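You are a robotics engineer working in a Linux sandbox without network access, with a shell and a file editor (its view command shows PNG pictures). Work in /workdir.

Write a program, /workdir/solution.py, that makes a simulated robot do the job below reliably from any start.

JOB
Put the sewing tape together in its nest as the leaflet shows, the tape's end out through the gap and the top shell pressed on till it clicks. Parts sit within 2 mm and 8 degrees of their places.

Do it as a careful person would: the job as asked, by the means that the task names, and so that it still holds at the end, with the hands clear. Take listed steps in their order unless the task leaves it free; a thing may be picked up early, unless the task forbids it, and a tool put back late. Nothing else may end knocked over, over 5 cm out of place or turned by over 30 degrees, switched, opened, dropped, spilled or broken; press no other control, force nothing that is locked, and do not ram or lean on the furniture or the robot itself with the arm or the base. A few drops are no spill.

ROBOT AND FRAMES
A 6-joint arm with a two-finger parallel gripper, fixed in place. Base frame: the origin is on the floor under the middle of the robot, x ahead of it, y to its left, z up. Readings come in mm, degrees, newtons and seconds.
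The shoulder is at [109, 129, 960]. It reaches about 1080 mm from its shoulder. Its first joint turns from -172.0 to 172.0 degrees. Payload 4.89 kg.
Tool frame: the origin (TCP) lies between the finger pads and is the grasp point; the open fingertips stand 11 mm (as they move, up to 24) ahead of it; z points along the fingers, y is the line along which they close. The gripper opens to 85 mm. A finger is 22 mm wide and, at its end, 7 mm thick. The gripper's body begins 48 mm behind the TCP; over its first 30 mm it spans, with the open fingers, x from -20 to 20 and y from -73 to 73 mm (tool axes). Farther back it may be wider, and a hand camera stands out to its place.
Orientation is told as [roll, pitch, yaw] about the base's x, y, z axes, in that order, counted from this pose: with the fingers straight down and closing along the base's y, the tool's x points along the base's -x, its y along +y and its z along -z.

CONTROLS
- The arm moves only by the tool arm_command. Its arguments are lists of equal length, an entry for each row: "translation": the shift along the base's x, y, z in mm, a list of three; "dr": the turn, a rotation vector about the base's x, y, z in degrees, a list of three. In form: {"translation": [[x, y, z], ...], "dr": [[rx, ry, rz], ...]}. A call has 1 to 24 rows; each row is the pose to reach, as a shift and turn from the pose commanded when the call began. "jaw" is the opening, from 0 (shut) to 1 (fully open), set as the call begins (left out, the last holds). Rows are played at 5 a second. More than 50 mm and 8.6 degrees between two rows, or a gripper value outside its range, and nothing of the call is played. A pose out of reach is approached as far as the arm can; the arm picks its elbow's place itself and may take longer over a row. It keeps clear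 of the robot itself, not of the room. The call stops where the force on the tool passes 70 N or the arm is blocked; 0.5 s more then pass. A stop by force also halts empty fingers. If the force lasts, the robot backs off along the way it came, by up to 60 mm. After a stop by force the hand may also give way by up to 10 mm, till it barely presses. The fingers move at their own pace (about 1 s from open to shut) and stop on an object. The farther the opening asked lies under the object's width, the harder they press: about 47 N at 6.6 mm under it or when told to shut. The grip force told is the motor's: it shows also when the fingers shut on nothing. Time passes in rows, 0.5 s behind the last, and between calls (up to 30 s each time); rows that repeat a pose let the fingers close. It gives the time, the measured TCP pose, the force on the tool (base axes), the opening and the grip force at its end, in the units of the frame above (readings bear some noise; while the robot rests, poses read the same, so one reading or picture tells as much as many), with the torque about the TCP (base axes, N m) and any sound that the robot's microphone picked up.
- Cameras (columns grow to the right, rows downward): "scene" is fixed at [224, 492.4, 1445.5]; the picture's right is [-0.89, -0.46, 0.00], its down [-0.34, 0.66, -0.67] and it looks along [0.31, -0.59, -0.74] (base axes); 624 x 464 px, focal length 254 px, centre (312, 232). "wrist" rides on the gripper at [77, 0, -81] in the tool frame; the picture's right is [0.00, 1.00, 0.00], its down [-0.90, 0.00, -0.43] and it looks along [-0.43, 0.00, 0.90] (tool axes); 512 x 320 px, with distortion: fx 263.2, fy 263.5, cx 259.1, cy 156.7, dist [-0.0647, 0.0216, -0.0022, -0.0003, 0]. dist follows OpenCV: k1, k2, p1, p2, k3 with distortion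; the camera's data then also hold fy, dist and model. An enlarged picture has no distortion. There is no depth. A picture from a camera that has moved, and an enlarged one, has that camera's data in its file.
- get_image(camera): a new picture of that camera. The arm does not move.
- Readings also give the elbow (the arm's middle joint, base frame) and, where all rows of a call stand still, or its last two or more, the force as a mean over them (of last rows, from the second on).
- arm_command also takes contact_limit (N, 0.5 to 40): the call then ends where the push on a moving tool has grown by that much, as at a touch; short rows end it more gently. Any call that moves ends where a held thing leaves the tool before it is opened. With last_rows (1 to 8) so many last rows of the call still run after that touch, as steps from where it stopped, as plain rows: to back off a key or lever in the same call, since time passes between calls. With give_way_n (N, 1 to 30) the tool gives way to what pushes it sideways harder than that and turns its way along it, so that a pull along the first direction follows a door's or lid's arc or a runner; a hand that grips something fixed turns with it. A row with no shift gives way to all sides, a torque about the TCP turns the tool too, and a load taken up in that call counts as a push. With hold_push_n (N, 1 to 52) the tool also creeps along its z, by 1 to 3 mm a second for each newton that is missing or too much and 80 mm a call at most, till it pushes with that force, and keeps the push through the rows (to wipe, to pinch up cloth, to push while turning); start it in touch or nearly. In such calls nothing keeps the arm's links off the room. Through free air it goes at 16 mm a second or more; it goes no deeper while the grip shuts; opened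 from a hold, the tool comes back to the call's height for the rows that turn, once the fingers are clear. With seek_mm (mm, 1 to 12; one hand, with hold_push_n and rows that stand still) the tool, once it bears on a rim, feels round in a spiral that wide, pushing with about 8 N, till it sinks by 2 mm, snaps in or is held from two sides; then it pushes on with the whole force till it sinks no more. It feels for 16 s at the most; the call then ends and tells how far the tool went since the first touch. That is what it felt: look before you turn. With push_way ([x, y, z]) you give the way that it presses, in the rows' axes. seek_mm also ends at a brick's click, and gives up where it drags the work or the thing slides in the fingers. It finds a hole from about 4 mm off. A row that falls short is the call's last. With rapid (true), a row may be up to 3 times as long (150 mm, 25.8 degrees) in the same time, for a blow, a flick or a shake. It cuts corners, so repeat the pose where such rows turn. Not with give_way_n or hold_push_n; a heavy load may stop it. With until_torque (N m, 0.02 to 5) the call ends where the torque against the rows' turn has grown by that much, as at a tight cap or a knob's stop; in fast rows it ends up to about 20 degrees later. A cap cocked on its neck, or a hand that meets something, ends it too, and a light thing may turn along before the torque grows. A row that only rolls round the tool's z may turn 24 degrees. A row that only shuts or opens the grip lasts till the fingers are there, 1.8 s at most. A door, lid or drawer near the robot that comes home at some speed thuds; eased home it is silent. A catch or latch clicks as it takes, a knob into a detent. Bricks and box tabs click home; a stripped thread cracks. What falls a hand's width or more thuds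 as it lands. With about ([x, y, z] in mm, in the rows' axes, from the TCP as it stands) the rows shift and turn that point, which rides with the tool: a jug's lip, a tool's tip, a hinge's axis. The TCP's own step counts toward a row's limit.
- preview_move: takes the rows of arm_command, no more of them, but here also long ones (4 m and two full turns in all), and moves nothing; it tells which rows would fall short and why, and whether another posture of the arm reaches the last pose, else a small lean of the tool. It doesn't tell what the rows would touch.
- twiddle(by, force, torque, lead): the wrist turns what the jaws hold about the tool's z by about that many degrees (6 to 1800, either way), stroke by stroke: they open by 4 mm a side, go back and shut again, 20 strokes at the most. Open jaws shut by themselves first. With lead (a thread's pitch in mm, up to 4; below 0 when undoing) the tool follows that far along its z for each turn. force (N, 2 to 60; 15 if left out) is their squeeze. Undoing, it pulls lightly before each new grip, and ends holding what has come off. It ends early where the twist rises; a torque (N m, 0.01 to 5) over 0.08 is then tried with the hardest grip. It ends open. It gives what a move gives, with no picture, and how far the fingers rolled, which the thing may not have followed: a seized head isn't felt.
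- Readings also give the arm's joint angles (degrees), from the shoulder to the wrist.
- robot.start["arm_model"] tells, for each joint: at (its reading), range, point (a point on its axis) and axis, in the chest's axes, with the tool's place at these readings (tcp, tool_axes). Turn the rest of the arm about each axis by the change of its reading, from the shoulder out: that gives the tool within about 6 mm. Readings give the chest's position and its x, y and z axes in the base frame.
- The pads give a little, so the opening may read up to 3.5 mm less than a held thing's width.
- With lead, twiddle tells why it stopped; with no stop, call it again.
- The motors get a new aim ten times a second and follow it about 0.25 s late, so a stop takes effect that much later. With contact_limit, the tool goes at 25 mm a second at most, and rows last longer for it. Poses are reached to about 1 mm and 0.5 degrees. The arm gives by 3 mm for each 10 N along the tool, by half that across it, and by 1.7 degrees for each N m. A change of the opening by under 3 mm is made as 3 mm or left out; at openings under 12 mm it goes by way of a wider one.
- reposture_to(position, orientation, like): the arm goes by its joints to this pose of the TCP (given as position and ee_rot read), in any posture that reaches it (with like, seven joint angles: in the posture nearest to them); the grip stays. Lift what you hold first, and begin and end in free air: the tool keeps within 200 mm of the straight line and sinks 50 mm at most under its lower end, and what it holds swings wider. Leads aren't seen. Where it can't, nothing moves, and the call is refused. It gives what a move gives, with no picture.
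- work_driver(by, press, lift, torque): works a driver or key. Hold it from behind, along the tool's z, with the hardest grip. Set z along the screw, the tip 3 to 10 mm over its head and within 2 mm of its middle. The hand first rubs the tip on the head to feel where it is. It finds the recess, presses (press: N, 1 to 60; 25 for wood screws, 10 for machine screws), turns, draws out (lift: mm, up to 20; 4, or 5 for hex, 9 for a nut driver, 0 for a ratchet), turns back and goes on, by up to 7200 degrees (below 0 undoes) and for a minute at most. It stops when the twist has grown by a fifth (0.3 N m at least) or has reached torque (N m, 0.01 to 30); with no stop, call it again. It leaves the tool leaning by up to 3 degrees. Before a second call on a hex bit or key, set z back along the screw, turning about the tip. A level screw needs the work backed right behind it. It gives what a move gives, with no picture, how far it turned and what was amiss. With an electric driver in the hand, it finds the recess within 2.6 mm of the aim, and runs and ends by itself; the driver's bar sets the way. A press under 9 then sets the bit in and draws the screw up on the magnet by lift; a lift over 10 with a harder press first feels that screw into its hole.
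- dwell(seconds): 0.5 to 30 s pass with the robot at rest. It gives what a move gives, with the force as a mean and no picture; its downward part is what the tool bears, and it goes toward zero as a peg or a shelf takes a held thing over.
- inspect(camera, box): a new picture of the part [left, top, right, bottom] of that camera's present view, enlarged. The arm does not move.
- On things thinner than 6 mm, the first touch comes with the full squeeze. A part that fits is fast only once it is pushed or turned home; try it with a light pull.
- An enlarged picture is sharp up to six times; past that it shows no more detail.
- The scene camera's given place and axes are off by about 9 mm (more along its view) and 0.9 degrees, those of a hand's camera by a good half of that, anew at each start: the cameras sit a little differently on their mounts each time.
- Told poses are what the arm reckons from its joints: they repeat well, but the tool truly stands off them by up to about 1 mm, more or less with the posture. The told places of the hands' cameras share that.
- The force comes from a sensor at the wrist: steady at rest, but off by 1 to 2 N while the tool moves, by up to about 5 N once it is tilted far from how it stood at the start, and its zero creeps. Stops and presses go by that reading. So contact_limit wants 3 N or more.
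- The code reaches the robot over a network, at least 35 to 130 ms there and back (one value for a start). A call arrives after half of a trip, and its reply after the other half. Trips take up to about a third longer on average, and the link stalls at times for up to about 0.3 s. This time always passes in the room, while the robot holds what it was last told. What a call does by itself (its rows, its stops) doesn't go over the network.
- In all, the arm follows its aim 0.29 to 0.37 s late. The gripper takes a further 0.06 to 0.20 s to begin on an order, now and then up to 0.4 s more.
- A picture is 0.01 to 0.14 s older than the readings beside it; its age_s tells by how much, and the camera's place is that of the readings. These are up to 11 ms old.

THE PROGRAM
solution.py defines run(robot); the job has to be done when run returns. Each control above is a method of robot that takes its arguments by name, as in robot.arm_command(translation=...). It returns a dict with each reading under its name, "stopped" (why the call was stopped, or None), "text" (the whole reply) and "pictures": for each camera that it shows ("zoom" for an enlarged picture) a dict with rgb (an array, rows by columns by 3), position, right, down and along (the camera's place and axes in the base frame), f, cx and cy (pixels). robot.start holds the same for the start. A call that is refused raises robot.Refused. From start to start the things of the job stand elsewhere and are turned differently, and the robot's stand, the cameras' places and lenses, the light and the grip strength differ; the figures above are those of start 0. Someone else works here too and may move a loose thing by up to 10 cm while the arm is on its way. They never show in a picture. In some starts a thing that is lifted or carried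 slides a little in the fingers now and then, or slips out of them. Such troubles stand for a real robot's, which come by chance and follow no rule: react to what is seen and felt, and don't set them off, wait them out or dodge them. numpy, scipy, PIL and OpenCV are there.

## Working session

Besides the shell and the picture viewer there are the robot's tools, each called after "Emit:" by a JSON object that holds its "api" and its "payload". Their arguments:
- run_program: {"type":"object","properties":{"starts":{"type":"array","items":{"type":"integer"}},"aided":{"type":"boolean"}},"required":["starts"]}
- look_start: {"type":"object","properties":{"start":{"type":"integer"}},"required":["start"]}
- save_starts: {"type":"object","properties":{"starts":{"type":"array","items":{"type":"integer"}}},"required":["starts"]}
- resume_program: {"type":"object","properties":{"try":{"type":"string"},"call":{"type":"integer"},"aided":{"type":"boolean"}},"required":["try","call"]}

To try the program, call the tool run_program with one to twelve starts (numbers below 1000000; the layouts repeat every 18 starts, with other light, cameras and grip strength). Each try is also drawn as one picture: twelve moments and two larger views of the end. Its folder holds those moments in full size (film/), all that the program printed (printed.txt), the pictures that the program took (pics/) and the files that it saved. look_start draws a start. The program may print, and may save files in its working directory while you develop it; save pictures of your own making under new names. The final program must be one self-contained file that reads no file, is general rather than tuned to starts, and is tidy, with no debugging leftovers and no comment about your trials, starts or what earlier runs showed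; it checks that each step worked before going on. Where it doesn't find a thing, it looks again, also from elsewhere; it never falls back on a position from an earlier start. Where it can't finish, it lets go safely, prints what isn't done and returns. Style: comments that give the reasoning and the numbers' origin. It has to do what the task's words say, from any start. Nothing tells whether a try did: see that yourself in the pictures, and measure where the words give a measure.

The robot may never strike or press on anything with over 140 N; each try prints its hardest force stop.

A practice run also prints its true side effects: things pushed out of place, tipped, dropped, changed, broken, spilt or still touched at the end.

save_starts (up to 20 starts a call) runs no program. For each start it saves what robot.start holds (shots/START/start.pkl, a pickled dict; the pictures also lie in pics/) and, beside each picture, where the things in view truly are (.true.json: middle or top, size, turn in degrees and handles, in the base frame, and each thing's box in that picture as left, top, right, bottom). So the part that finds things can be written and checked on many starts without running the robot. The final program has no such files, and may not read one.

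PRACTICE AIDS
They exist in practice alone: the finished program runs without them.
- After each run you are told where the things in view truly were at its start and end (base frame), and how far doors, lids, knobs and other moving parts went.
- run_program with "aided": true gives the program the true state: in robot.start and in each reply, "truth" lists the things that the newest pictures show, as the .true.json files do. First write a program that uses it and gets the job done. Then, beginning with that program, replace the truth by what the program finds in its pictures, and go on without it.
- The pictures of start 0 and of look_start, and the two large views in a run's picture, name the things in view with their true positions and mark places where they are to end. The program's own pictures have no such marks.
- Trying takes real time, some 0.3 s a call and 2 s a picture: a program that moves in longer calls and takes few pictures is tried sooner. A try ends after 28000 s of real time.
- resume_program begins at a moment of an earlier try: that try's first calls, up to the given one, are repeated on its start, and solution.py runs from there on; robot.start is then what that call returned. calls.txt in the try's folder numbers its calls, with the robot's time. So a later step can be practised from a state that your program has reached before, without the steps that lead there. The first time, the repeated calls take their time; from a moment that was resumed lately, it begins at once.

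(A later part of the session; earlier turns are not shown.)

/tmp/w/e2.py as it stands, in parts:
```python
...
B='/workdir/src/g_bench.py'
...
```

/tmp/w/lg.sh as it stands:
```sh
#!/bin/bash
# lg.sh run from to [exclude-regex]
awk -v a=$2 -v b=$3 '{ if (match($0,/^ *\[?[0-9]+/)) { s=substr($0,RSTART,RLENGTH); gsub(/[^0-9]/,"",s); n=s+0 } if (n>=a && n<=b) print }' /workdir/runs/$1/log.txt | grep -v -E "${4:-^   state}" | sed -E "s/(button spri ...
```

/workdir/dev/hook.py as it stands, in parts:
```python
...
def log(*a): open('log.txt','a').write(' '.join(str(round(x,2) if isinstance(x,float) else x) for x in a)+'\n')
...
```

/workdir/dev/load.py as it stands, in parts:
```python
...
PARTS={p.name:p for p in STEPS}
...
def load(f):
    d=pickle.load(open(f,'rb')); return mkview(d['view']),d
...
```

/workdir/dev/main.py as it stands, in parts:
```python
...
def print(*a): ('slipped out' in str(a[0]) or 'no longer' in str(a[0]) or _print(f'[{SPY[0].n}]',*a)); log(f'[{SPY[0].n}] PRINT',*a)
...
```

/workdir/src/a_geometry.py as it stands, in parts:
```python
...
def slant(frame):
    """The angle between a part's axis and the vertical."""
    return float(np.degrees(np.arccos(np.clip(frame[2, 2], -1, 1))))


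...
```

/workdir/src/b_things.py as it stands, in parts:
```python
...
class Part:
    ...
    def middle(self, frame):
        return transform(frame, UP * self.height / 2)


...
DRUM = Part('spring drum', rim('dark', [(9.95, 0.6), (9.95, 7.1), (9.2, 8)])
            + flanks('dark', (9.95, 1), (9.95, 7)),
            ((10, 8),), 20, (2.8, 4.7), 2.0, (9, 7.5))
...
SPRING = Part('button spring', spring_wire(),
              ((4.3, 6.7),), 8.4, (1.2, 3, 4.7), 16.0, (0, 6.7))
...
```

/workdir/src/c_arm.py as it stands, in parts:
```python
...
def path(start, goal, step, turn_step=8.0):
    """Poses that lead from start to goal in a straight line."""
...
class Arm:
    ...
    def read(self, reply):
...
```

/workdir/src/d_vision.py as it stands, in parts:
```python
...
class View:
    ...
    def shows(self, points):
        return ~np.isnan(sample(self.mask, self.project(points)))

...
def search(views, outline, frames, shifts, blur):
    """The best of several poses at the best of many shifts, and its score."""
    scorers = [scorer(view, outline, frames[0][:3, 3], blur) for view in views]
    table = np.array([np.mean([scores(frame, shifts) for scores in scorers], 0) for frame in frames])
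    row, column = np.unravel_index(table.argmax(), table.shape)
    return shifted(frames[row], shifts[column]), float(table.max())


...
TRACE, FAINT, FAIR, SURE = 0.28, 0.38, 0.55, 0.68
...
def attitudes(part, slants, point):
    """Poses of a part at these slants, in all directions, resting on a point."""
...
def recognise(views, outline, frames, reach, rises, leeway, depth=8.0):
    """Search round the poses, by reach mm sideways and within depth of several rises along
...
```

```bash
cd /workdir && python3 dev/sum.py 090; /tmp/w/lg.sh 090_start125 188 262 "state|rec1 |> find|jaw': 1.0" | grep -v -E "^(19[0-9]|20[0-9]|21[0-3]) " | cut -c1-135 | head -42;  /tmp/w/lg.sh 089_start140 286 290 | cut -c1-135; /tmp/w/lg.sh 089_start140 394 398 | cut -c1-135
cat > /tmp/w/grp.py <<'EOF'
exec(open('/workdir/dev/load.py').read())
import re,os
from multiprocessing import Pool
cv2.setNumThreads(1)
def job(a):
    d,n,name=a; v,dd=load(f'{d}/n{n:03d}.pkl'); p=PARTS[name]; t=dd['truth']; c=np.array(t['centre'])
    pt=np.r_[c[:2]+(3,-2),742 if t['foot_top_z'][0]>739 else 730]
    if not v.shows(c[None])[0]: return None
    def ok(F): return np.hypot(*(p.middle(F)-c)[:2])<(12 if p.keyed else 3) and min(abs(slant(F)-t['tilt']),abs(180-slant(F)-t['tilt']) if p in (DRUM,SPRING) else 99)<14
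    r=lambda sl: recognise([v],p.outline,attitudes(p,sl,pt),18,(0,16),(5,5,0))
    A=r((12,25)+p.tumbles); B=max(r((12,25)),r(p.tumbles),key=match_of)
    return name,t['tilt']>45,bool(ok(A[0]) and A[1]>FAINT),bool(ok(B[0]) and B[1]>FAINT)
L=[]
for d in sorted(glob.glob('/workdir/runs/0[5-9]*')):
    if not os.path.exists(d+'/log.txt'): continue
    seen={}
    for l in open(d+'/log.txt'):
        m=re.search(r'#(\d+) rec(\d\d+) (\w+ ?\w*) \[.*true\', (.*), (\d+)\)',l)
        if m and int(m.group(5))>7 and m.group(3)!='brake ring' and seen.setdefault(m.group(4),0)<2 and os.path.exists(f'{d}/n{int(m.group(1)):03d}.pkl'):
            seen[m.group(4)]+=1; L.append((d,int(m.group(1)),m.group(3)))
import collections
print(len(L)); C=collections.Counter(x for x in Pool(4).map(job,L) if x)
for k in sorted(C): print(k,C[k])
EOF
OMP_NUM_THREADS=1 timeout 550 python3 /tmp/w/grp.py
```

```text
090_start125 [188 from (np.float64(0.3406334749349567), '082_start125/state_18] SURVEY cf0.60 [225 the fingers met something beside the spool] cf0.81 dz0.27 <240 set_aside> cf0.94 dz0.21 
  276 spool: [277 the spool slipped out of the fingers] cf0.94 dz0.32 
  301 spool: [302 the spool slipped out of the fingers] SURVEY cf0.97 dz0.34 
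  339 spool: hold0.87 hold0.90 st0.96 st0.83 in proud0.38 [356 done]
189 rows=5  -> [709.3, 3.8, 800.4] [0.1, 11.7, -88.1] F=[-1.1, 0.7, 0.3] gap=49.1 g=0.1  
[191] #49 rec97 spool [724.04  71.77 753.3 ] yaw -102.9 slant 27.6 match 0.15 T [720.0, 13.0, 737.0], [730.0, 744.0], -43.0, 180)
[191] > survey
214 rows=8  -> [660.2, 33.2, 806.7] [0.1, 11.7, 153.6] F=[0.5, -0.1, -0.7] gap=49.1 g=0.0  
[216] > move_aside spool
217 rows=4  -> [661.4, 32.8, 801.5] [0.1, 11.7, 153.6] F=[0.0, -0.2, -0.8] gap=49.1 g=0.2  
[219] > pick spool
220 rows=4 {'jaw': 0.602} -> [661.5, 32.8, 801.6] [0.2, 11.3, 153.7] F=[0.5, 0.2, -0.7] gap=52.5 g=0.0  
221 rows=10  -> [718.6, 4.0, 789.6] [-0.2, -35.1, 122.7] F=[-3.2, 0.6, 1.9] gap=52.5 g=0.0  
[221] > confirm spool
[223] #56 confirm spool [715.39   7.79 743.96] yaw 47.6 slant 178.9 match 0.67 T [720.0, 13.0, 737.0], [730.0, 744.0], -43.0, 180)
[223] #57 confirm spool [714.81   8.37 743.34] yaw 47.6 slant 178.5 match 0.60 T [720.0, 13.0, 737.0], [730.0, 744.0], -43.0, 180)
[223] < confirm True
224 rows=2  -> [718.1, 4.1, 771.8] [-0.3, -35.1, 122.7] F=[-2.7, 0.2, 1.7] gap=52.5 g=0.1  
[224] > reach_down spool
225 rows=16 {cl: 3.5} -> [717.9, 3.8, 755.4] [-0.3, -35.1, 122.7] F=[-2.8, 0.8, 1.7] gap=52.5 g=0.1 stop 13: touch 
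[225] ! reach_down: the fingers met something beside the spool
[225] ! pick: the fingers met something beside the spool
[225] ! move_aside: the fingers met something beside the spool
[225] PRINT the fingers met something beside the spool; trying again
226 rows=11  -> [682.3, 57.3, 801.5] [-0.1, 11.3, 122.5] F=[0.7, -0.4, -0.9] gap=52.5 g=0.1  
[228] > move_aside spool
229 rows=4  -> [682.6, 58.0, 801.5] [-0.1, 11.3, 122.5] F=[0.6, -0.4, -0.9] gap=52.5 g=0.1  
[231] > pick spool
232 rows=24  -> [707.5, 26.9, 796.5] [0.0, -19.8, -57.2] F=[0.9, -0.1, -1.3] gap=52.5 g=0.0  
233 rows=13  -> [719.1, 11.5, 789.6] [0.0, -35.1, -142.6] F=[-1.0, -1.6, -0.3] gap=52.5 g=0.0  
[233] > confirm spool
[235] #64 confirm spool [715.11   8.7  743.99] yaw 52.3 slant 178.8 match 0.70 T [720.0, 15.0, 737.0], [730.0, 744.0], -38.0, 180)
[235] #65 confirm spool [714.62   8.82 743.76] yaw 52.3 slant 179.0 match 0.81 T [720.0, 15.0, 737.0], [730.0, 744.0], -38.0, 180)
[235] < confirm True
236 rows=2  -> [719.2, 11.7, 771.9] [0.1, -35.1, -142.6] F=[-1.1, -1.8, -0.4] gap=52.5 g=0.1  
[236] > reach_down spool
237 rows=16 {cl: 3.5} -> [719.0, 11.3, 753.1] [0.0, -35.1, -142.6] F=[-1.7, -1.4, 0.4] gap=52.5 g=0.3 stop 16: touch 
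238 rows=5  -> [718.9, 11.6, 760.4] [0.0, -35.1, -142.6] F=[-1.0, -1.5, -1.0] gap=52.5 g=0.1  
[238] < reach_down 0.27
239 rows=4 {'jaw': 0.482} -> [718.9, 11.6, 760.4] [0.0, -35.1, -142.6] F=[-1.0, -1.5, -0.8] gap=44.7 g=18.9  
240 rows=6 {cl: 15} -> [718.9, 11.5, 775.2] [0.0, -35.1, -142.6] F=[-0.8, -1.6, -0.8] gap=44.7 g=18.8  
[240] < pick True
[240] > set_aside
241 rows=19  -> [709.9, -28.7, 773.7] [-0.3, 60.0, -90.2] F=[-3.4, 1.2, 2.1] gap=44.7 g=19.2  
242 rows=17 {cl: 3.5} -> [709.6, -28.6, 756.2] [-0.4, 60.0, -90.2] F=[-3.6, 1.4, 2.7] gap=44.3 g=18.3 stop 15: touch 
243 rows=4  -> [709.7, -28.7, 755.7] [-0.4, 60.2, -90.2] F=[-4.0, 2.0, 7.9] gap=44.3 g=18.1  
286 rows=2  -> [685.0, 239.6, 784.1] [-0.2, -19.8, -76.6] F=[-1.0, 0.7, 0.9] gap=52.5 g=0.0  
[286] > reach_down spool
287 rows=13 {cl: 3.5} -> [685.0, 239.5, 765.8] [-0.2, -19.8, -76.6] F=[0.2, 0.0, 1.2] gap=52.5 g=0.1  
[287] < reach_down 0.0
288 rows=4 {'jaw': 0.482} -> [685.0, 239.6, 765.9] [-0.2, -19.8, -76.6] F=[0.2, 0.0, 1.2] gap=45.2 g=18.8  
289 rows=6 {cl: 15} -> [684.8, 239.6, 779.9] [-0.2, -19.8, -76.6] F=[-0.2, 0.0, 0.0] gap=45.2 g=18.2  
[289] < pick True
[289] > set_aside
290 rows=15  -> [655.5, 225.1, 810.2] [0.2, 0.8, -76.2] F=[0.1, 0.5, -0.5] gap=41.2 g=0.0 stop 5: the held thing left the tool; th 
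[290] ! set_aside: the spool slipped out of the fingers
[290] ! move_aside: the spool slipped out of the fingers
[290] PRINT the spool slipped out of the fingers; trying again
[290] > find spool
394 rows=2  -> [691.7, 239.8, 783.3] [-0.1, -19.9, -58.2] F=[-0.4, 0.8, 1.5] gap=51.3 g=0.0  
[394] > reach_down spool
395 rows=11 {cl: 3.5} -> [692.0, 239.4, 768.9] [-0.1, -19.9, -58.2] F=[-0.5, 0.4, 0.7] gap=51.3 g=0.1  
[395] < reach_down 0.0
396 rows=4 {'jaw': 0.482} -> [692.0, 239.4, 768.9] [-0.1, -19.9, -58.2] F=[-0.6, 0.5, 0.6] gap=45.2 g=18.6  
397 rows=6 {cl: 15} -> [691.7, 239.4, 783.7] [-0.1, -19.9, -58.2] F=[-0.6, 0.8, 0.4] gap=45.2 g=18.5  
[397] < pick True
[397] > set_aside
398 rows=16  -> [565.3, 179.8, 772.6] [-0.1, 60.0, -90.4] F=[-0.4, -2.8, 0.5] gap=45.2 g=18.2  
190
('button spring', False, True, True) 1
('button spring', True, True, False) 1
('button spring', True, True, True) 12
('lower shell', False, False, False) 2
('lower shell', False, False, True) 3
('lower shell', False, True, False) 4
('lower shell', False, True, True) 9
('rewind button', False, False, False) 1
('rewind button', False, False, True) 7
('rewind button', True, True, False) 1
('rewind button', True, True, True) 45
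('spool', False, True, True) 8
('spool', True, False, False) 3
('spool', True, False, True) 12
('spool', True, True, False) 2
('spool', True, True, True) 8
('spring drum', True, True, True) 36
('top shell', False, False, True) 1
('top shell', False, True, True) 11
```

```bash
cd /workdir && cat build.sh && wc -l src/*.py && grep -n "def examine" -A48 src/h_finder.py
```

```text
#!/bin/bash
# build.sh [dev files...]
cd /workdir; cat src/[a-z]_*.py "$@" > solution.py; python3 -m py_compile solution.py
   124 src/a_geometry.py
   162 src/b_things.py
   161 src/c_arm.py
   300 src/d_vision.py
   118 src/e_survey.py
    77 src/f_eye.py
   166 src/g_bench.py
   277 src/h_finder.py
   341 src/i_handler.py
   147 src/j_fitter.py
   123 src/k_wedge.py
   124 src/l_job.py
  2120 total
168:    def examine(self, part, guess):
169-        """Look closely where a part may be. Returns the views, the pose that fits them best and its match.
170-        A part that does not seem to stand upright is also looked at aslant. One that was left in its
171-        seat can only be cocked; less of it has to show, as its height is felt next."""
172-        bench, outline, level = self.bench, part.outline, levelled(guess)
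173-        in_nest, at_seat = apart(guess, bench.nest) < TOP.radius, bench.at_seat(part, guess)
174-        if part is TOP and BUTTON in bench.seated and in_nest:
175-            outline = TOP_WALL      # the button fills its hole there; its print still tells it
176-        point = np.r_[guess[:2, 3], bench.height + PLATE_HEIGHT * in_nest]
177-        middle, size = np.r_[point[:2], max(part.middle(guess)[2], point[2])], part.span + 30
178-        upright, fallen = attitudes(part, (0,), point), attitudes(part, (12, 25) + part.tumbles, point)
179-        cocked = [turned_about(level, middle, angle * direction(yaw))
180-                  for angle in (6, 12, 18) for yaw in range(0, 360, 15)]
181-        views = [self.look(middle, size)]
182-        frame, match = recognise(views, outline, [level], 3, (0,), (0.3, 0.3, 0), 0.8)
183-        if part is SPRING and at_seat and match > TRACE:    # only its height tells how it sits there
184-            return views, frame, SURE
185-        frame, match = max(recognise(views, outline, upright, 18, (0, 12, 24), (0.3, 0.3, 0)),
186-                           (frame, match), key=match_of)
187-        if match > SURE:
188-            return views, frame, match
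189-        other, other_match = (recognise(views, outline, cocked, 3, (0,), (5, 5, 0), 2.4) if at_seat
190-                              else recognise(views, outline, fallen, 18, (0, 16), (5, 5, 0)))
191-        if max(match, other_match) < (TRACE if at_seat else FAINT):
192-            return views, frame, match
193-        self.arm.grip(FULL_OPENING)     # the slanting view goes between the fingers
194-        # Of a drum or a spring on its side, one of the ends has to show.
195-        yaws = heading(other[:3, 2]) + np.array([0, 30, -30, 180, 150, -150])
196-        views.append(self.look(part.middle(frame if match > other_match else other), size,
197-                               yaws=yaws if part in (DRUM, SPRING) else None, ray=32, lean=0))
198-        from_above = match
199-        frame, match = recognise(views, outline, [frame], 2, (0,), (1, 1, 0))
200-        # From above, a part that slants the opposite way looks nearly the same.
201-        waist = transform(other, UP * (part.waist if part.wide else part.height / 2))
202-        opposite = turned_about(other, waist, 180 * views[0].sight(waist))
203-        other, other_match = max((recognise(views, outline, [each], 2, (0,), (8, 8, 0))
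204-                                  for each in (other, opposite)), key=match_of)
205-        if other_match > match + 0.1:
206-            frame, match = other, other_match
207-        # Aslant, a part's foot is often hidden, and from above these parts cannot be mistaken.
208-        if (part.wide or part is SPRING) and slant(frame) < UPRIGHT:
209-            match = max(match, from_above)
210-        return views, frame, match
211-
212-    def identify(self, part, guess):
213-        """The view from above and the pose of a part near a guess, or None if what shows there is not it."""
214-        bench = self.bench
215-        views, frame, match = self.examine(part, guess)
216-        if match > FAINT and part in FACES and other_way_up(facing_view(views, frame), part, frame):
```

```bash
cd /workdir && cat src/a_geometry.py src/b_things.py src/c_arm.py
```

```text
"""Put the sewing tape together in its nest, in the order of the leaflet.

The hand camera is first calibrated on the nest. Each part is then found in a
survey of the bench, measured from two close views by fitting its outline,
gripped where the fingers have room, measured again in the hand, lowered under
force control and checked in its seat. Units: mm, degrees, newtons.
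"""
import copy
from dataclasses import dataclass, field
from functools import partial
from itertools import product
from operator import itemgetter

import cv2
import numpy as np
from scipy.optimize import least_squares
from scipy.spatial.transform import Rotation

UP = np.array([0.0, 0.0, 1.0])
first_item = itemgetter(0)      # options are ranked by the cost that comes first in them


class Trouble(Exception):
    """A step did not work; it may be tried again."""


class GiveUp(Exception):
    """The job cannot be finished."""


# ---------------------------------------------------------------- geometry
# A pose is a 4 x 4 matrix. A part's frame has its origin in the middle of its
# foot, z along its axis and, if it is keyed, x toward the tape's gap.

def pose(position=(0, 0, 0), turn=(0, 0, 0)):
    """The pose with this position and rotation vector."""
    result = np.eye(4)
    result[:3, :3] = Rotation.from_rotvec(turn, degrees=True).as_matrix()
    result[:3, 3] = position
    return result


def spin(angle):
    return pose(turn=(0, 0, angle))


def pitch(angle):
    return pose(turn=(0, angle, 0))


def shifted(frame, shift):
    return pose(shift) @ frame


def inverse(frame):
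    return np.linalg.inv(frame)


def transform(frame, points):
    return np.asarray(points, float) @ frame[:3, :3].T + frame[:3, 3]


def rotation_vector(matrix):
    return Rotation.from_matrix(matrix[:3, :3]).as_rotvec(degrees=True)


def wrap(angle):
    return (angle + 180.0) % 360.0 - 180.0


def heading(vector):
    return np.degrees(np.arctan2(vector[1], vector[0]))


def direction(angle):
    angle = np.radians(angle)
    return np.stack([np.cos(angle), np.sin(angle), np.zeros_like(angle)], -1)


def slant(frame):
    """The angle between a part's axis and the vertical."""
    return float(np.degrees(np.arccos(np.clip(frame[2, 2], -1, 1))))


def levelled(frame):
    return pose(frame[:3, 3]) @ spin(heading(frame[:3, 0]))


def apart(a, b):
    """The level distance between two poses."""
    return float(np.hypot(*(a[:2, 3] - b[:2, 3])))


def turn_between(a, b):
    """The turn about the vertical that leads from one pose to another."""
    return wrap(heading(b[:3, 0]) - heading(a[:3, 0]))


def turned_about(frame, point, turn):
    """The pose after a turn (a rotation vector in the base's axes) about a point."""
    return pose(point, turn) @ shifted(frame, -np.asarray(point, float))


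def grid(xs, ys, z=0.0):
    x, y = np.meshgrid(xs, ys)
    return np.stack([x, y, np.full(x.shape, float(z))], -1)


def level_shifts(reach, step):
    steps = np.arange(-reach, reach + step / 2, step)
    return grid(steps, steps).reshape(-1, 3)


def disc(radius, z, hole=0.0, step=2.0):
    """Points that fill a level disc or ring, its rims included."""
    rings = [direction(np.linspace(0, 360, int(2 * np.pi * r / step) + 1, endpoint=False)) * r
             for r in np.linspace(hole, radius, int((radius - hole) / step) + 2)]
    return np.vstack(rings) + UP * z


def slab(length, width, z, step=2.5):
    """Points that fill a level rectangle, its rim included."""
    xs, ys = (np.linspace(-s / 2, s / 2, int(s / step) + 2) for s in (length, width))
    return grid(xs, ys, z).reshape(-1, 3)


# ---------------------------------------------------------------- the things
# All sizes were measured in calibrated, enlarged pictures of the things.

ANY, ABOVE, BELOW, BESIDE = range(4)


@dataclass
class Outline:
    """Samples of a thing's edges. Each sample has three candidate points; the one
    that stands out farthest along the sample's normal is the edge in a picture."""
    colour: str             # the picture channel in which the edges show
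    points: np.ndarray
    normals: np.ndarray
    sides: np.ndarray       # whence each sample shows: from ANY side, ABOVE, BELOW or BESIDE

    def __add__(self, other):
        return Outline(self.colour, np.vstack([self.points, other.points]),
                       np.vstack([self.normals, other.normals]), np.r_[self.sides, other.sides])

    def thinned(self, stride):
        return Outline(self.colour, self.points[::stride], self.normals[::stride], self.sides[::stride])


def rim(colour, profile, hole=False, side=ANY, angles=range(0, 360, 5)):
    """The outline of a round wall, given as up to three (radius, height) corners."""
    out = direction(np.array(angles, float))
    points = np.stack([out * r + UP * z for r, z in (profile * 3)[:3]], 1)
    return Outline(colour, points, -out if hole else out, np.full(len(out), side))


def flanks(colour, low, high):
    """The straight lines that bound a round wall, between two (radius, height)
    corners, where the part lies on its side."""
    out = np.repeat(direction(np.arange(0, 360, 5.0)), 22, 0)
    radii, heights = np.tile(np.linspace(low, high, 22), (72, 1)).T[..., None]
    return Outline(colour, np.stack([out * radii + UP * heights] * 3, 1), out, np.full(len(out), BESIDE))


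def spring_wire():
    """Five coils of radius 4.09 with a lead of 1.7, closed flat at both ends."""
    angles = np.arange(-900, 900, 12.5)
    outline = rim('wire', [(4.09, 3.4)], angles=angles)
    outline.points += UP * np.clip(1.7 * angles / 360, -3, 3)[:, None, None]
    return outline


def nest_arc(first, last):
    """One of the nest's arcs: radii 27.3 to 34, 3.9 high, chamfered inside."""
    angles = np.arange(first + 4, last - 3.9, 2.0)
    outline = (rim('dark', [(34, 0), (34, 3.9)], angles=angles)
               + rim('dark', [(27.3, 0), (27.3, 2.6), (28.6, 3.9)], hole=True, angles=angles))
    for angle, facing in ((first, first - 90), (last, last + 90)):
        for radius in (30, 31, 32, 33):
            end = rim('dark', [(radius, 0), (radius, 3.9)], angles=[angle])
            end.normals[:] = direction(facing)
            outline += end
    return outline


# The nest's frame lies on its plate, x toward the wide gap for the tape. The
# eyelet goes into the narrow gap on the other side.
NEST_ARCS = ((30, 58), (-58, -30), (122, 170), (-170, -122))
NEST_OUTLINE = sum((nest_arc(*arc) for arc in NEST_ARCS[1:]), nest_arc(*NEST_ARCS[0]))
NEST_ARC_TOPS = np.vstack([direction(np.arange(a, b + 1, 2.0)) * r + UP * 3.9
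                           for a, b in NEST_ARCS for r in (27.5, 29.5, 32, 34)])
PLATE_SIZE = np.array([102.0, 110.0])
PLATE_HEIGHT = 12.0
PLATE_BOLTS = np.array([(x, y, 0.0) for x in (-40, 40) for y in (-44, 44)])
NEST_FITTINGS = np.vstack([NEST_ARC_TOPS] + [disc(r, z) + bolt for bolt in PLATE_BOLTS
                                             for r, z in ((6.5, 1.2), (5.2, 6))])
NEST_SURFACE = np.vstack([slab(*PLATE_SIZE, 0), NEST_FITTINGS])

# The leaflet is an A3 sheet that leans back on a light stand. Its frame lies in the middle
# of its lower edge, y up its face. The hand keeps off it by a margin for the survey's error.
LEAFLET_WIDTH, LEAFLET_LENGTH, LEAFLET_SLOPE = 420.0, 297.0, 63.0
LEAFLET_FACE = slab(LEAFLET_WIDTH + 24, LEAFLET_LENGTH + 16, 6, 10) + (0, LEAFLET_LENGTH / 2 + 4, 0)


@dataclass(eq=False)
class Part:
    name: str
    outline: Outline
    tiers: tuple            # (radius, height, bore) of the tubes that it is made of
    width: float            # across the wall that the fingers take
    tips: tuple             # the fingertips' heights over its foot for a grip, best first
    seat: float             # its foot's height over the nest's plate when it is in place
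    probe: tuple            # an opening, and the height over its foot that such fingers touch
    tumbles: tuple = (90,)  # the slants at which it can rest when it has fallen over
    keyed: bool = False     # whether its turn about its axis matters
    extra: np.ndarray = field(default_factory=lambda: np.zeros((0, 3)))     # an eyelet or a tape's end

    @property
    def radius(self):
        return max(tier[0] for tier in self.tiers)

    @property
    def height(self):
        return max(tier[1] for tier in self.tiers)

    @property
    def waist(self):
        """The height of the middle of its widest wall."""
        return self.tiers[0][1] / 2

    @property
    def wide(self):
        """Whether it is wider than a finger."""
        return self.radius > 11

    @property
    def span(self):
        """The size of a picture that shows it whole."""
        return 2 * np.hypot(*self.surface().T[:2]).max() + 14

    def surface(self):
        """Points on its tops and round its foot."""
        foot = disc(self.radius, 0, self.radius)
        return np.vstack([disc(*tier) for tier in self.tiers] + [foot, self.extra])

    def middle(self, frame):
        return transform(frame, UP * self.height / 2)


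OVERTURNED = (152, 166, 180)    # the slants of a wide part that lies upside down, propped up or flat
LOWER = Part('lower shell', rim('red', [(26.8, 0.3), (27, 7), (24.6, 9)]),
             ((27, 7, 24.9), (24.9, 9, 23.3), (23.3, 2), (2.9, 21)),
             54, (1.5, 3), 0.0, (44, 9), OVERTURNED, True, slab(8, 7.6, 6) + (-31, 0, 0))
DRUM = Part('spring drum', rim('dark', [(9.95, 0.6), (9.95, 7.1), (9.2, 8)])
            + flanks('dark', (9.95, 1), (9.95, 7)),
            ((10, 8),), 20, (2.8, 4.7), 2.0, (9, 7.5))
SPOOL = Part('spool', rim('white', [(22.55, 0.3), (22.55, 10.7)])
             + rim('white', [(3.3, 14)], True, ABOVE) + rim('white', [(10.3, 0)], True, BELOW),
             ((22.5, 10.7), (12, 14)), 45, (6, 8), 2.0, (30, 10.7), OVERTURNED, True,
             slab(16, 4, 10) + (30.5, 0, 0))
RING = Part('brake ring', rim('green', [(17.7, 0), (17.7, 4)])
            + rim('green', [(12.4, 0.8), (12.4, 3.2), (13.1, 4)], True),
            ((17.7, 4),), 35.4, (-1, 0.9, 2), 12.7, (27, 4.4), ())
SPRING = Part('button spring', spring_wire(),
              ((4.3, 6.7),), 8.4, (1.2, 3, 4.7), 16.0, (0, 6.7))
BUTTON = Part('rewind button', rim('white', [(10, 0.2), (10, 1.6), (6.1, 9)])
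              + rim('white', [(6.05, 9)], side=ABOVE) + rim('white', [(4.7, 0)], True, BELOW),
              ((10, 1.6), (7, 9)), 14, (2.5, 4.7), 18.0, (0, 9), (114, 180))
TOP_WALL = rim('red', [(27, 0.3), (27, 14.6), (26.3, 15.3)])
TOP_HOLE = rim('red', [(7.35, 16.1)], True)
TOP = Part('top shell', TOP_WALL + TOP_HOLE,
           ((27, 16),), 54, (4, 7), 8.0, (27, 16), OVERTURNED, True)
STEPS = (LOWER, DRUM, SPOOL, RING, SPRING, BUTTON, TOP)

# From afar the spring shows best by the dark inside its coils, and the drum by the
# bright coil on its top. A button that sticks in the top shell shows only its cap.
FAR_MARKS = {SPRING: rim('bright', [(3.75, 0.4), (3.75, 6.4)], True),
             DRUM: rim('bright', [(8.3, 8)]) + rim('bright', [(4.2, 8)], True)}
BUTTON_CAP = rim('bright', [(6.6, 4.5), (6.05, 9)])

# These parts have much the same outline both ways up, but one face shows a light ring beside a dark one:
# whence it shows, the radii of both rings, and a ratio of brightness midway between the two faces'.
FACES = {LOWER: (ABOVE, (23.5, 26), (20, 23), 1.16),      # its wall, and the shade inside
         DRUM: (ABOVE, (5.2, 7.8), (8.7, 9.3), 1.35),     # its coil, and its rim
         SPOOL: (BELOW, (14, 17), (5, 9.5), 1.7),         # its flange, and the pocket for the drum
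         TOP: (BELOW, (25.2, 26), (21, 24.5), 1.5)}       # its wall, and the shade inside


# ---------------------------------------------------------------- the arm

FINGERS_DOWN = np.diag([-1.0, 1.0, -1.0, 1.0])
FULL_OPENING = 85.0
REACH = 810.0   # from the shoulder to the wrist; the stretched arm spans 817
TOUCH = 3.5     # N: just above the force reading's error in motion


def tool_pose(yaw, lean=0.0, position=(0, 0, 0)):
    """The tool turned by yaw and leaning about its closing line; a positive
    lean raises the camera."""
    return pose(position) @ spin(yaw) @ pitch(lean) @ FINGERS_DOWN


def fingertip(gap):
    """How far the fingertips stand ahead of the TCP: they swing on links of 57 mm.
    The numbers fit the heights at which they touch a flat top."""
    return 10.8 + 57.15 * (np.sqrt(1 - (gap / 114.3 - 0.095) ** 2) - 0.7615)


def hand_boxes(gap):
    """The hand as boxes (low and high corners) in the tool frame, from side views."""
    tip, half = fingertip(gap), gap / 2
    finger = [((-11, half, tip - 38), (11, half + 7.3, tip)),           # pad
              ((-8, half, tip - 40), (8, half + 13.5, tip - 6)),        # its backing
              ((-15, half, tip - 60), (15, half + 33, tip - 30))]       # links
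    other = [((lo[0], -hi[1], lo[2]), (hi[0], -lo[1], hi[2])) for lo, hi in finger]
    rest = [((-20, -75, -100), (20, 75, -45)),                          # palm
            ((-40, -40, -200), (40, 40, -92)),                          # body
            ((-60, -60, -300), (60, 60, -190)),                         # wrist
            ((35, -18, -122), (100, 18, -76)),                          # camera
            ((-56, -18, -122), (-30, 18, -76))]                         # box opposite it
    return np.array(finger + other + rest, float)


def box_corners(boxes):
    picks = np.array([(i, j, k) for i in (0, 1) for j in (0, 1) for k in (0, 1)])
    return boxes[:, picks, np.arange(3)]


def posture(tool):
    """The first joint, the last joint and the wrist's place (out and up from the
    shoulder) at a tool pose. The lengths are those of the robot's arm model."""
    wrist = tool[:3, 3] - 242 * tool[:3, 2] - (60, 0, 960)
    first = heading(wrist) - np.degrees(np.arcsin(134 / max(np.hypot(*wrist[:2]), 134)))
    link = np.cross(tool[:3, 2], direction(first + 90))
    link /= np.linalg.norm(link)
    wrist = wrist - 100 * link
    last = heading((-link @ tool[:3, 0], link @ tool[:3, 1]))
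    return first, last, (wrist @ direction(first), wrist[2])


def stretch(tool):
    return np.hypot(*posture(tool)[2])


def reachable(tool):
    """The last joint ends at 175 degrees. The wrist has to stay well above the
    fingers, or it would meet the bench."""
    _, last, (out, up) = posture(tool)
    return np.hypot(out, up) < REACH and abs(last) < 166 and 960 + up > tool[2, 3] + 80


def yaw_and_lean(tool):
    """The tool's orientation as a yaw, on the side that the last joint can turn
    through, followed by a rotation vector that is level."""
    x, y, z, w = Rotation.from_matrix((tool @ FINGERS_DOWN)[:3, :3]).as_quat()
    first, last, _ = posture(tool)
    yaw = first - last + wrap(2 * np.degrees(np.arctan2(z, w)) - first + last)
    return np.r_[yaw, rotation_vector(spin(-yaw) @ tool @ FINGERS_DOWN)]


def path(start, goal, step, turn_step=8.0):
    """Poses that lead from start to goal in a straight line."""
    a, b = yaw_and_lean(start), yaw_and_lean(goal)
    shift = goal[:3, 3] - start[:3, 3]
    count = int(max(np.linalg.norm(shift) / step, np.linalg.norm(b - a) / turn_step)) + 1
    poses = []
    for share in np.arange(1, count + 1) / count:
        angles = a + (b - a) * share
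        poses.append(pose(start[:3, 3] + shift * share) @ spin(angles[0])
                     @ pose(turn=angles[1:]) @ FINGERS_DOWN)
    return poses


def detour(start, goal, step, aside):
    """Like path, but the hand does its turning nearer to the robot, within the 740 mm that it
    reaches at any lean that is used, and by aside farther to the right, away from the leaflet."""
    near = np.minimum(min(start[:3, 3], goal[:3, 3], key=first_item), (740, np.inf, np.inf)) - (0, aside, 0)
    before, after = (shifted(tool, near - tool[:3, 3]) for tool in (start, goal))
    return path(start, before, step) + path(before, after, step) + path(after, goal, step)


def blend(a, b, share):
    """The pose that lies this share of the way from a to b."""
    result = pose(turn=share * rotation_vector(b @ inverse(a))) @ a
    result[:3, 3] = a[:3, 3] + share * (b[:3, 3] - a[:3, 3])
    return result


class Arm:
    """Moves the tool to poses in the base frame and keeps the last readings.
    tool is the measured pose, aim the commanded one that the rows count from."""

    def __init__(self, robot):
        self.robot = robot
        self.read(robot.start)
        self.aim = self.tool

    def read(self, reply):
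        self.tool = pose(reply['position'])
        self.tool[:3, :3] = Rotation.from_euler('xyz', reply['ee_rot'], degrees=True).as_matrix()
        self.tool = self.tool @ FINGERS_DOWN
        self.force = np.array(reply['ft_force'], float)
        self.gap, self.squeeze = reply['finger_gap'], reply['finger_force']
        self.heard = str(reply.get('heard') or '')
        return reply['stopped'] or ('the pose is out of reach' if 'out of reach' in reply['text'] else None)

    def play(self, poses, **options):
        """Run through the poses; returns why the arm stopped early, or None."""
        for first in range(0, len(poses), 24):
            rows, start = poses[first:first + 24], self.aim
            stopped = self.read(self.robot.arm_command(
                translation=[(row[:3, 3] - start[:3, 3]).tolist() for row in rows],
                dr=[rotation_vector(row @ inverse(start)).tolist() for row in rows], **options))
            self.aim = rows[-1]
            if stopped:
                self.aim = self.tool
                if 'as far along' in stopped:
                    # A touch leaves the aim on the line of the rows.
                    line = rows[-1][:3, 3] - start[:3, 3]
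                    self.aim = blend(start, rows[-1], (self.tool - start)[:3, 3] @ line / (line @ line))
                return stopped
        if np.linalg.norm(self.force) < 2:
            # Joint friction scatters the reading by 0.5 mm, so it corrects the aim only in part.
            self.aim = blend(self.aim, self.tool, 0.25)
        return None

    def move(self, goal, step=30.0, **options):
        return self.play(path(self.aim, goal, step) + [goal], **options)

    def shift(self, shift, step=30.0, **options):
        return self.move(shifted(self.aim, shift), step, **options)

    def nudge(self, shift):
        """A small step; the still rows behind it give a mean of the force."""
        return self.play([shifted(self.aim, shift)] * 4)

    def feel(self, shift, limit=TOUCH, step=1.0):
        """Go along a line to its end, or until the force has grown by limit."""
        return self.play(path(self.aim, shifted(self.aim, shift), step), contact_limit=limit)

    def grip(self, gap):
        """Set the opening; the still rows give the fingers time for their stroke."""
        rows = 4 + int(abs(gap - self.gap) / 15)
        return self.play([self.aim] * rows, jaw=float(np.clip(gap / FULL_OPENING, 0, 1)))

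    def rest(self, seconds=0.5):
        return self.read(self.robot.dwell(seconds=seconds))
```

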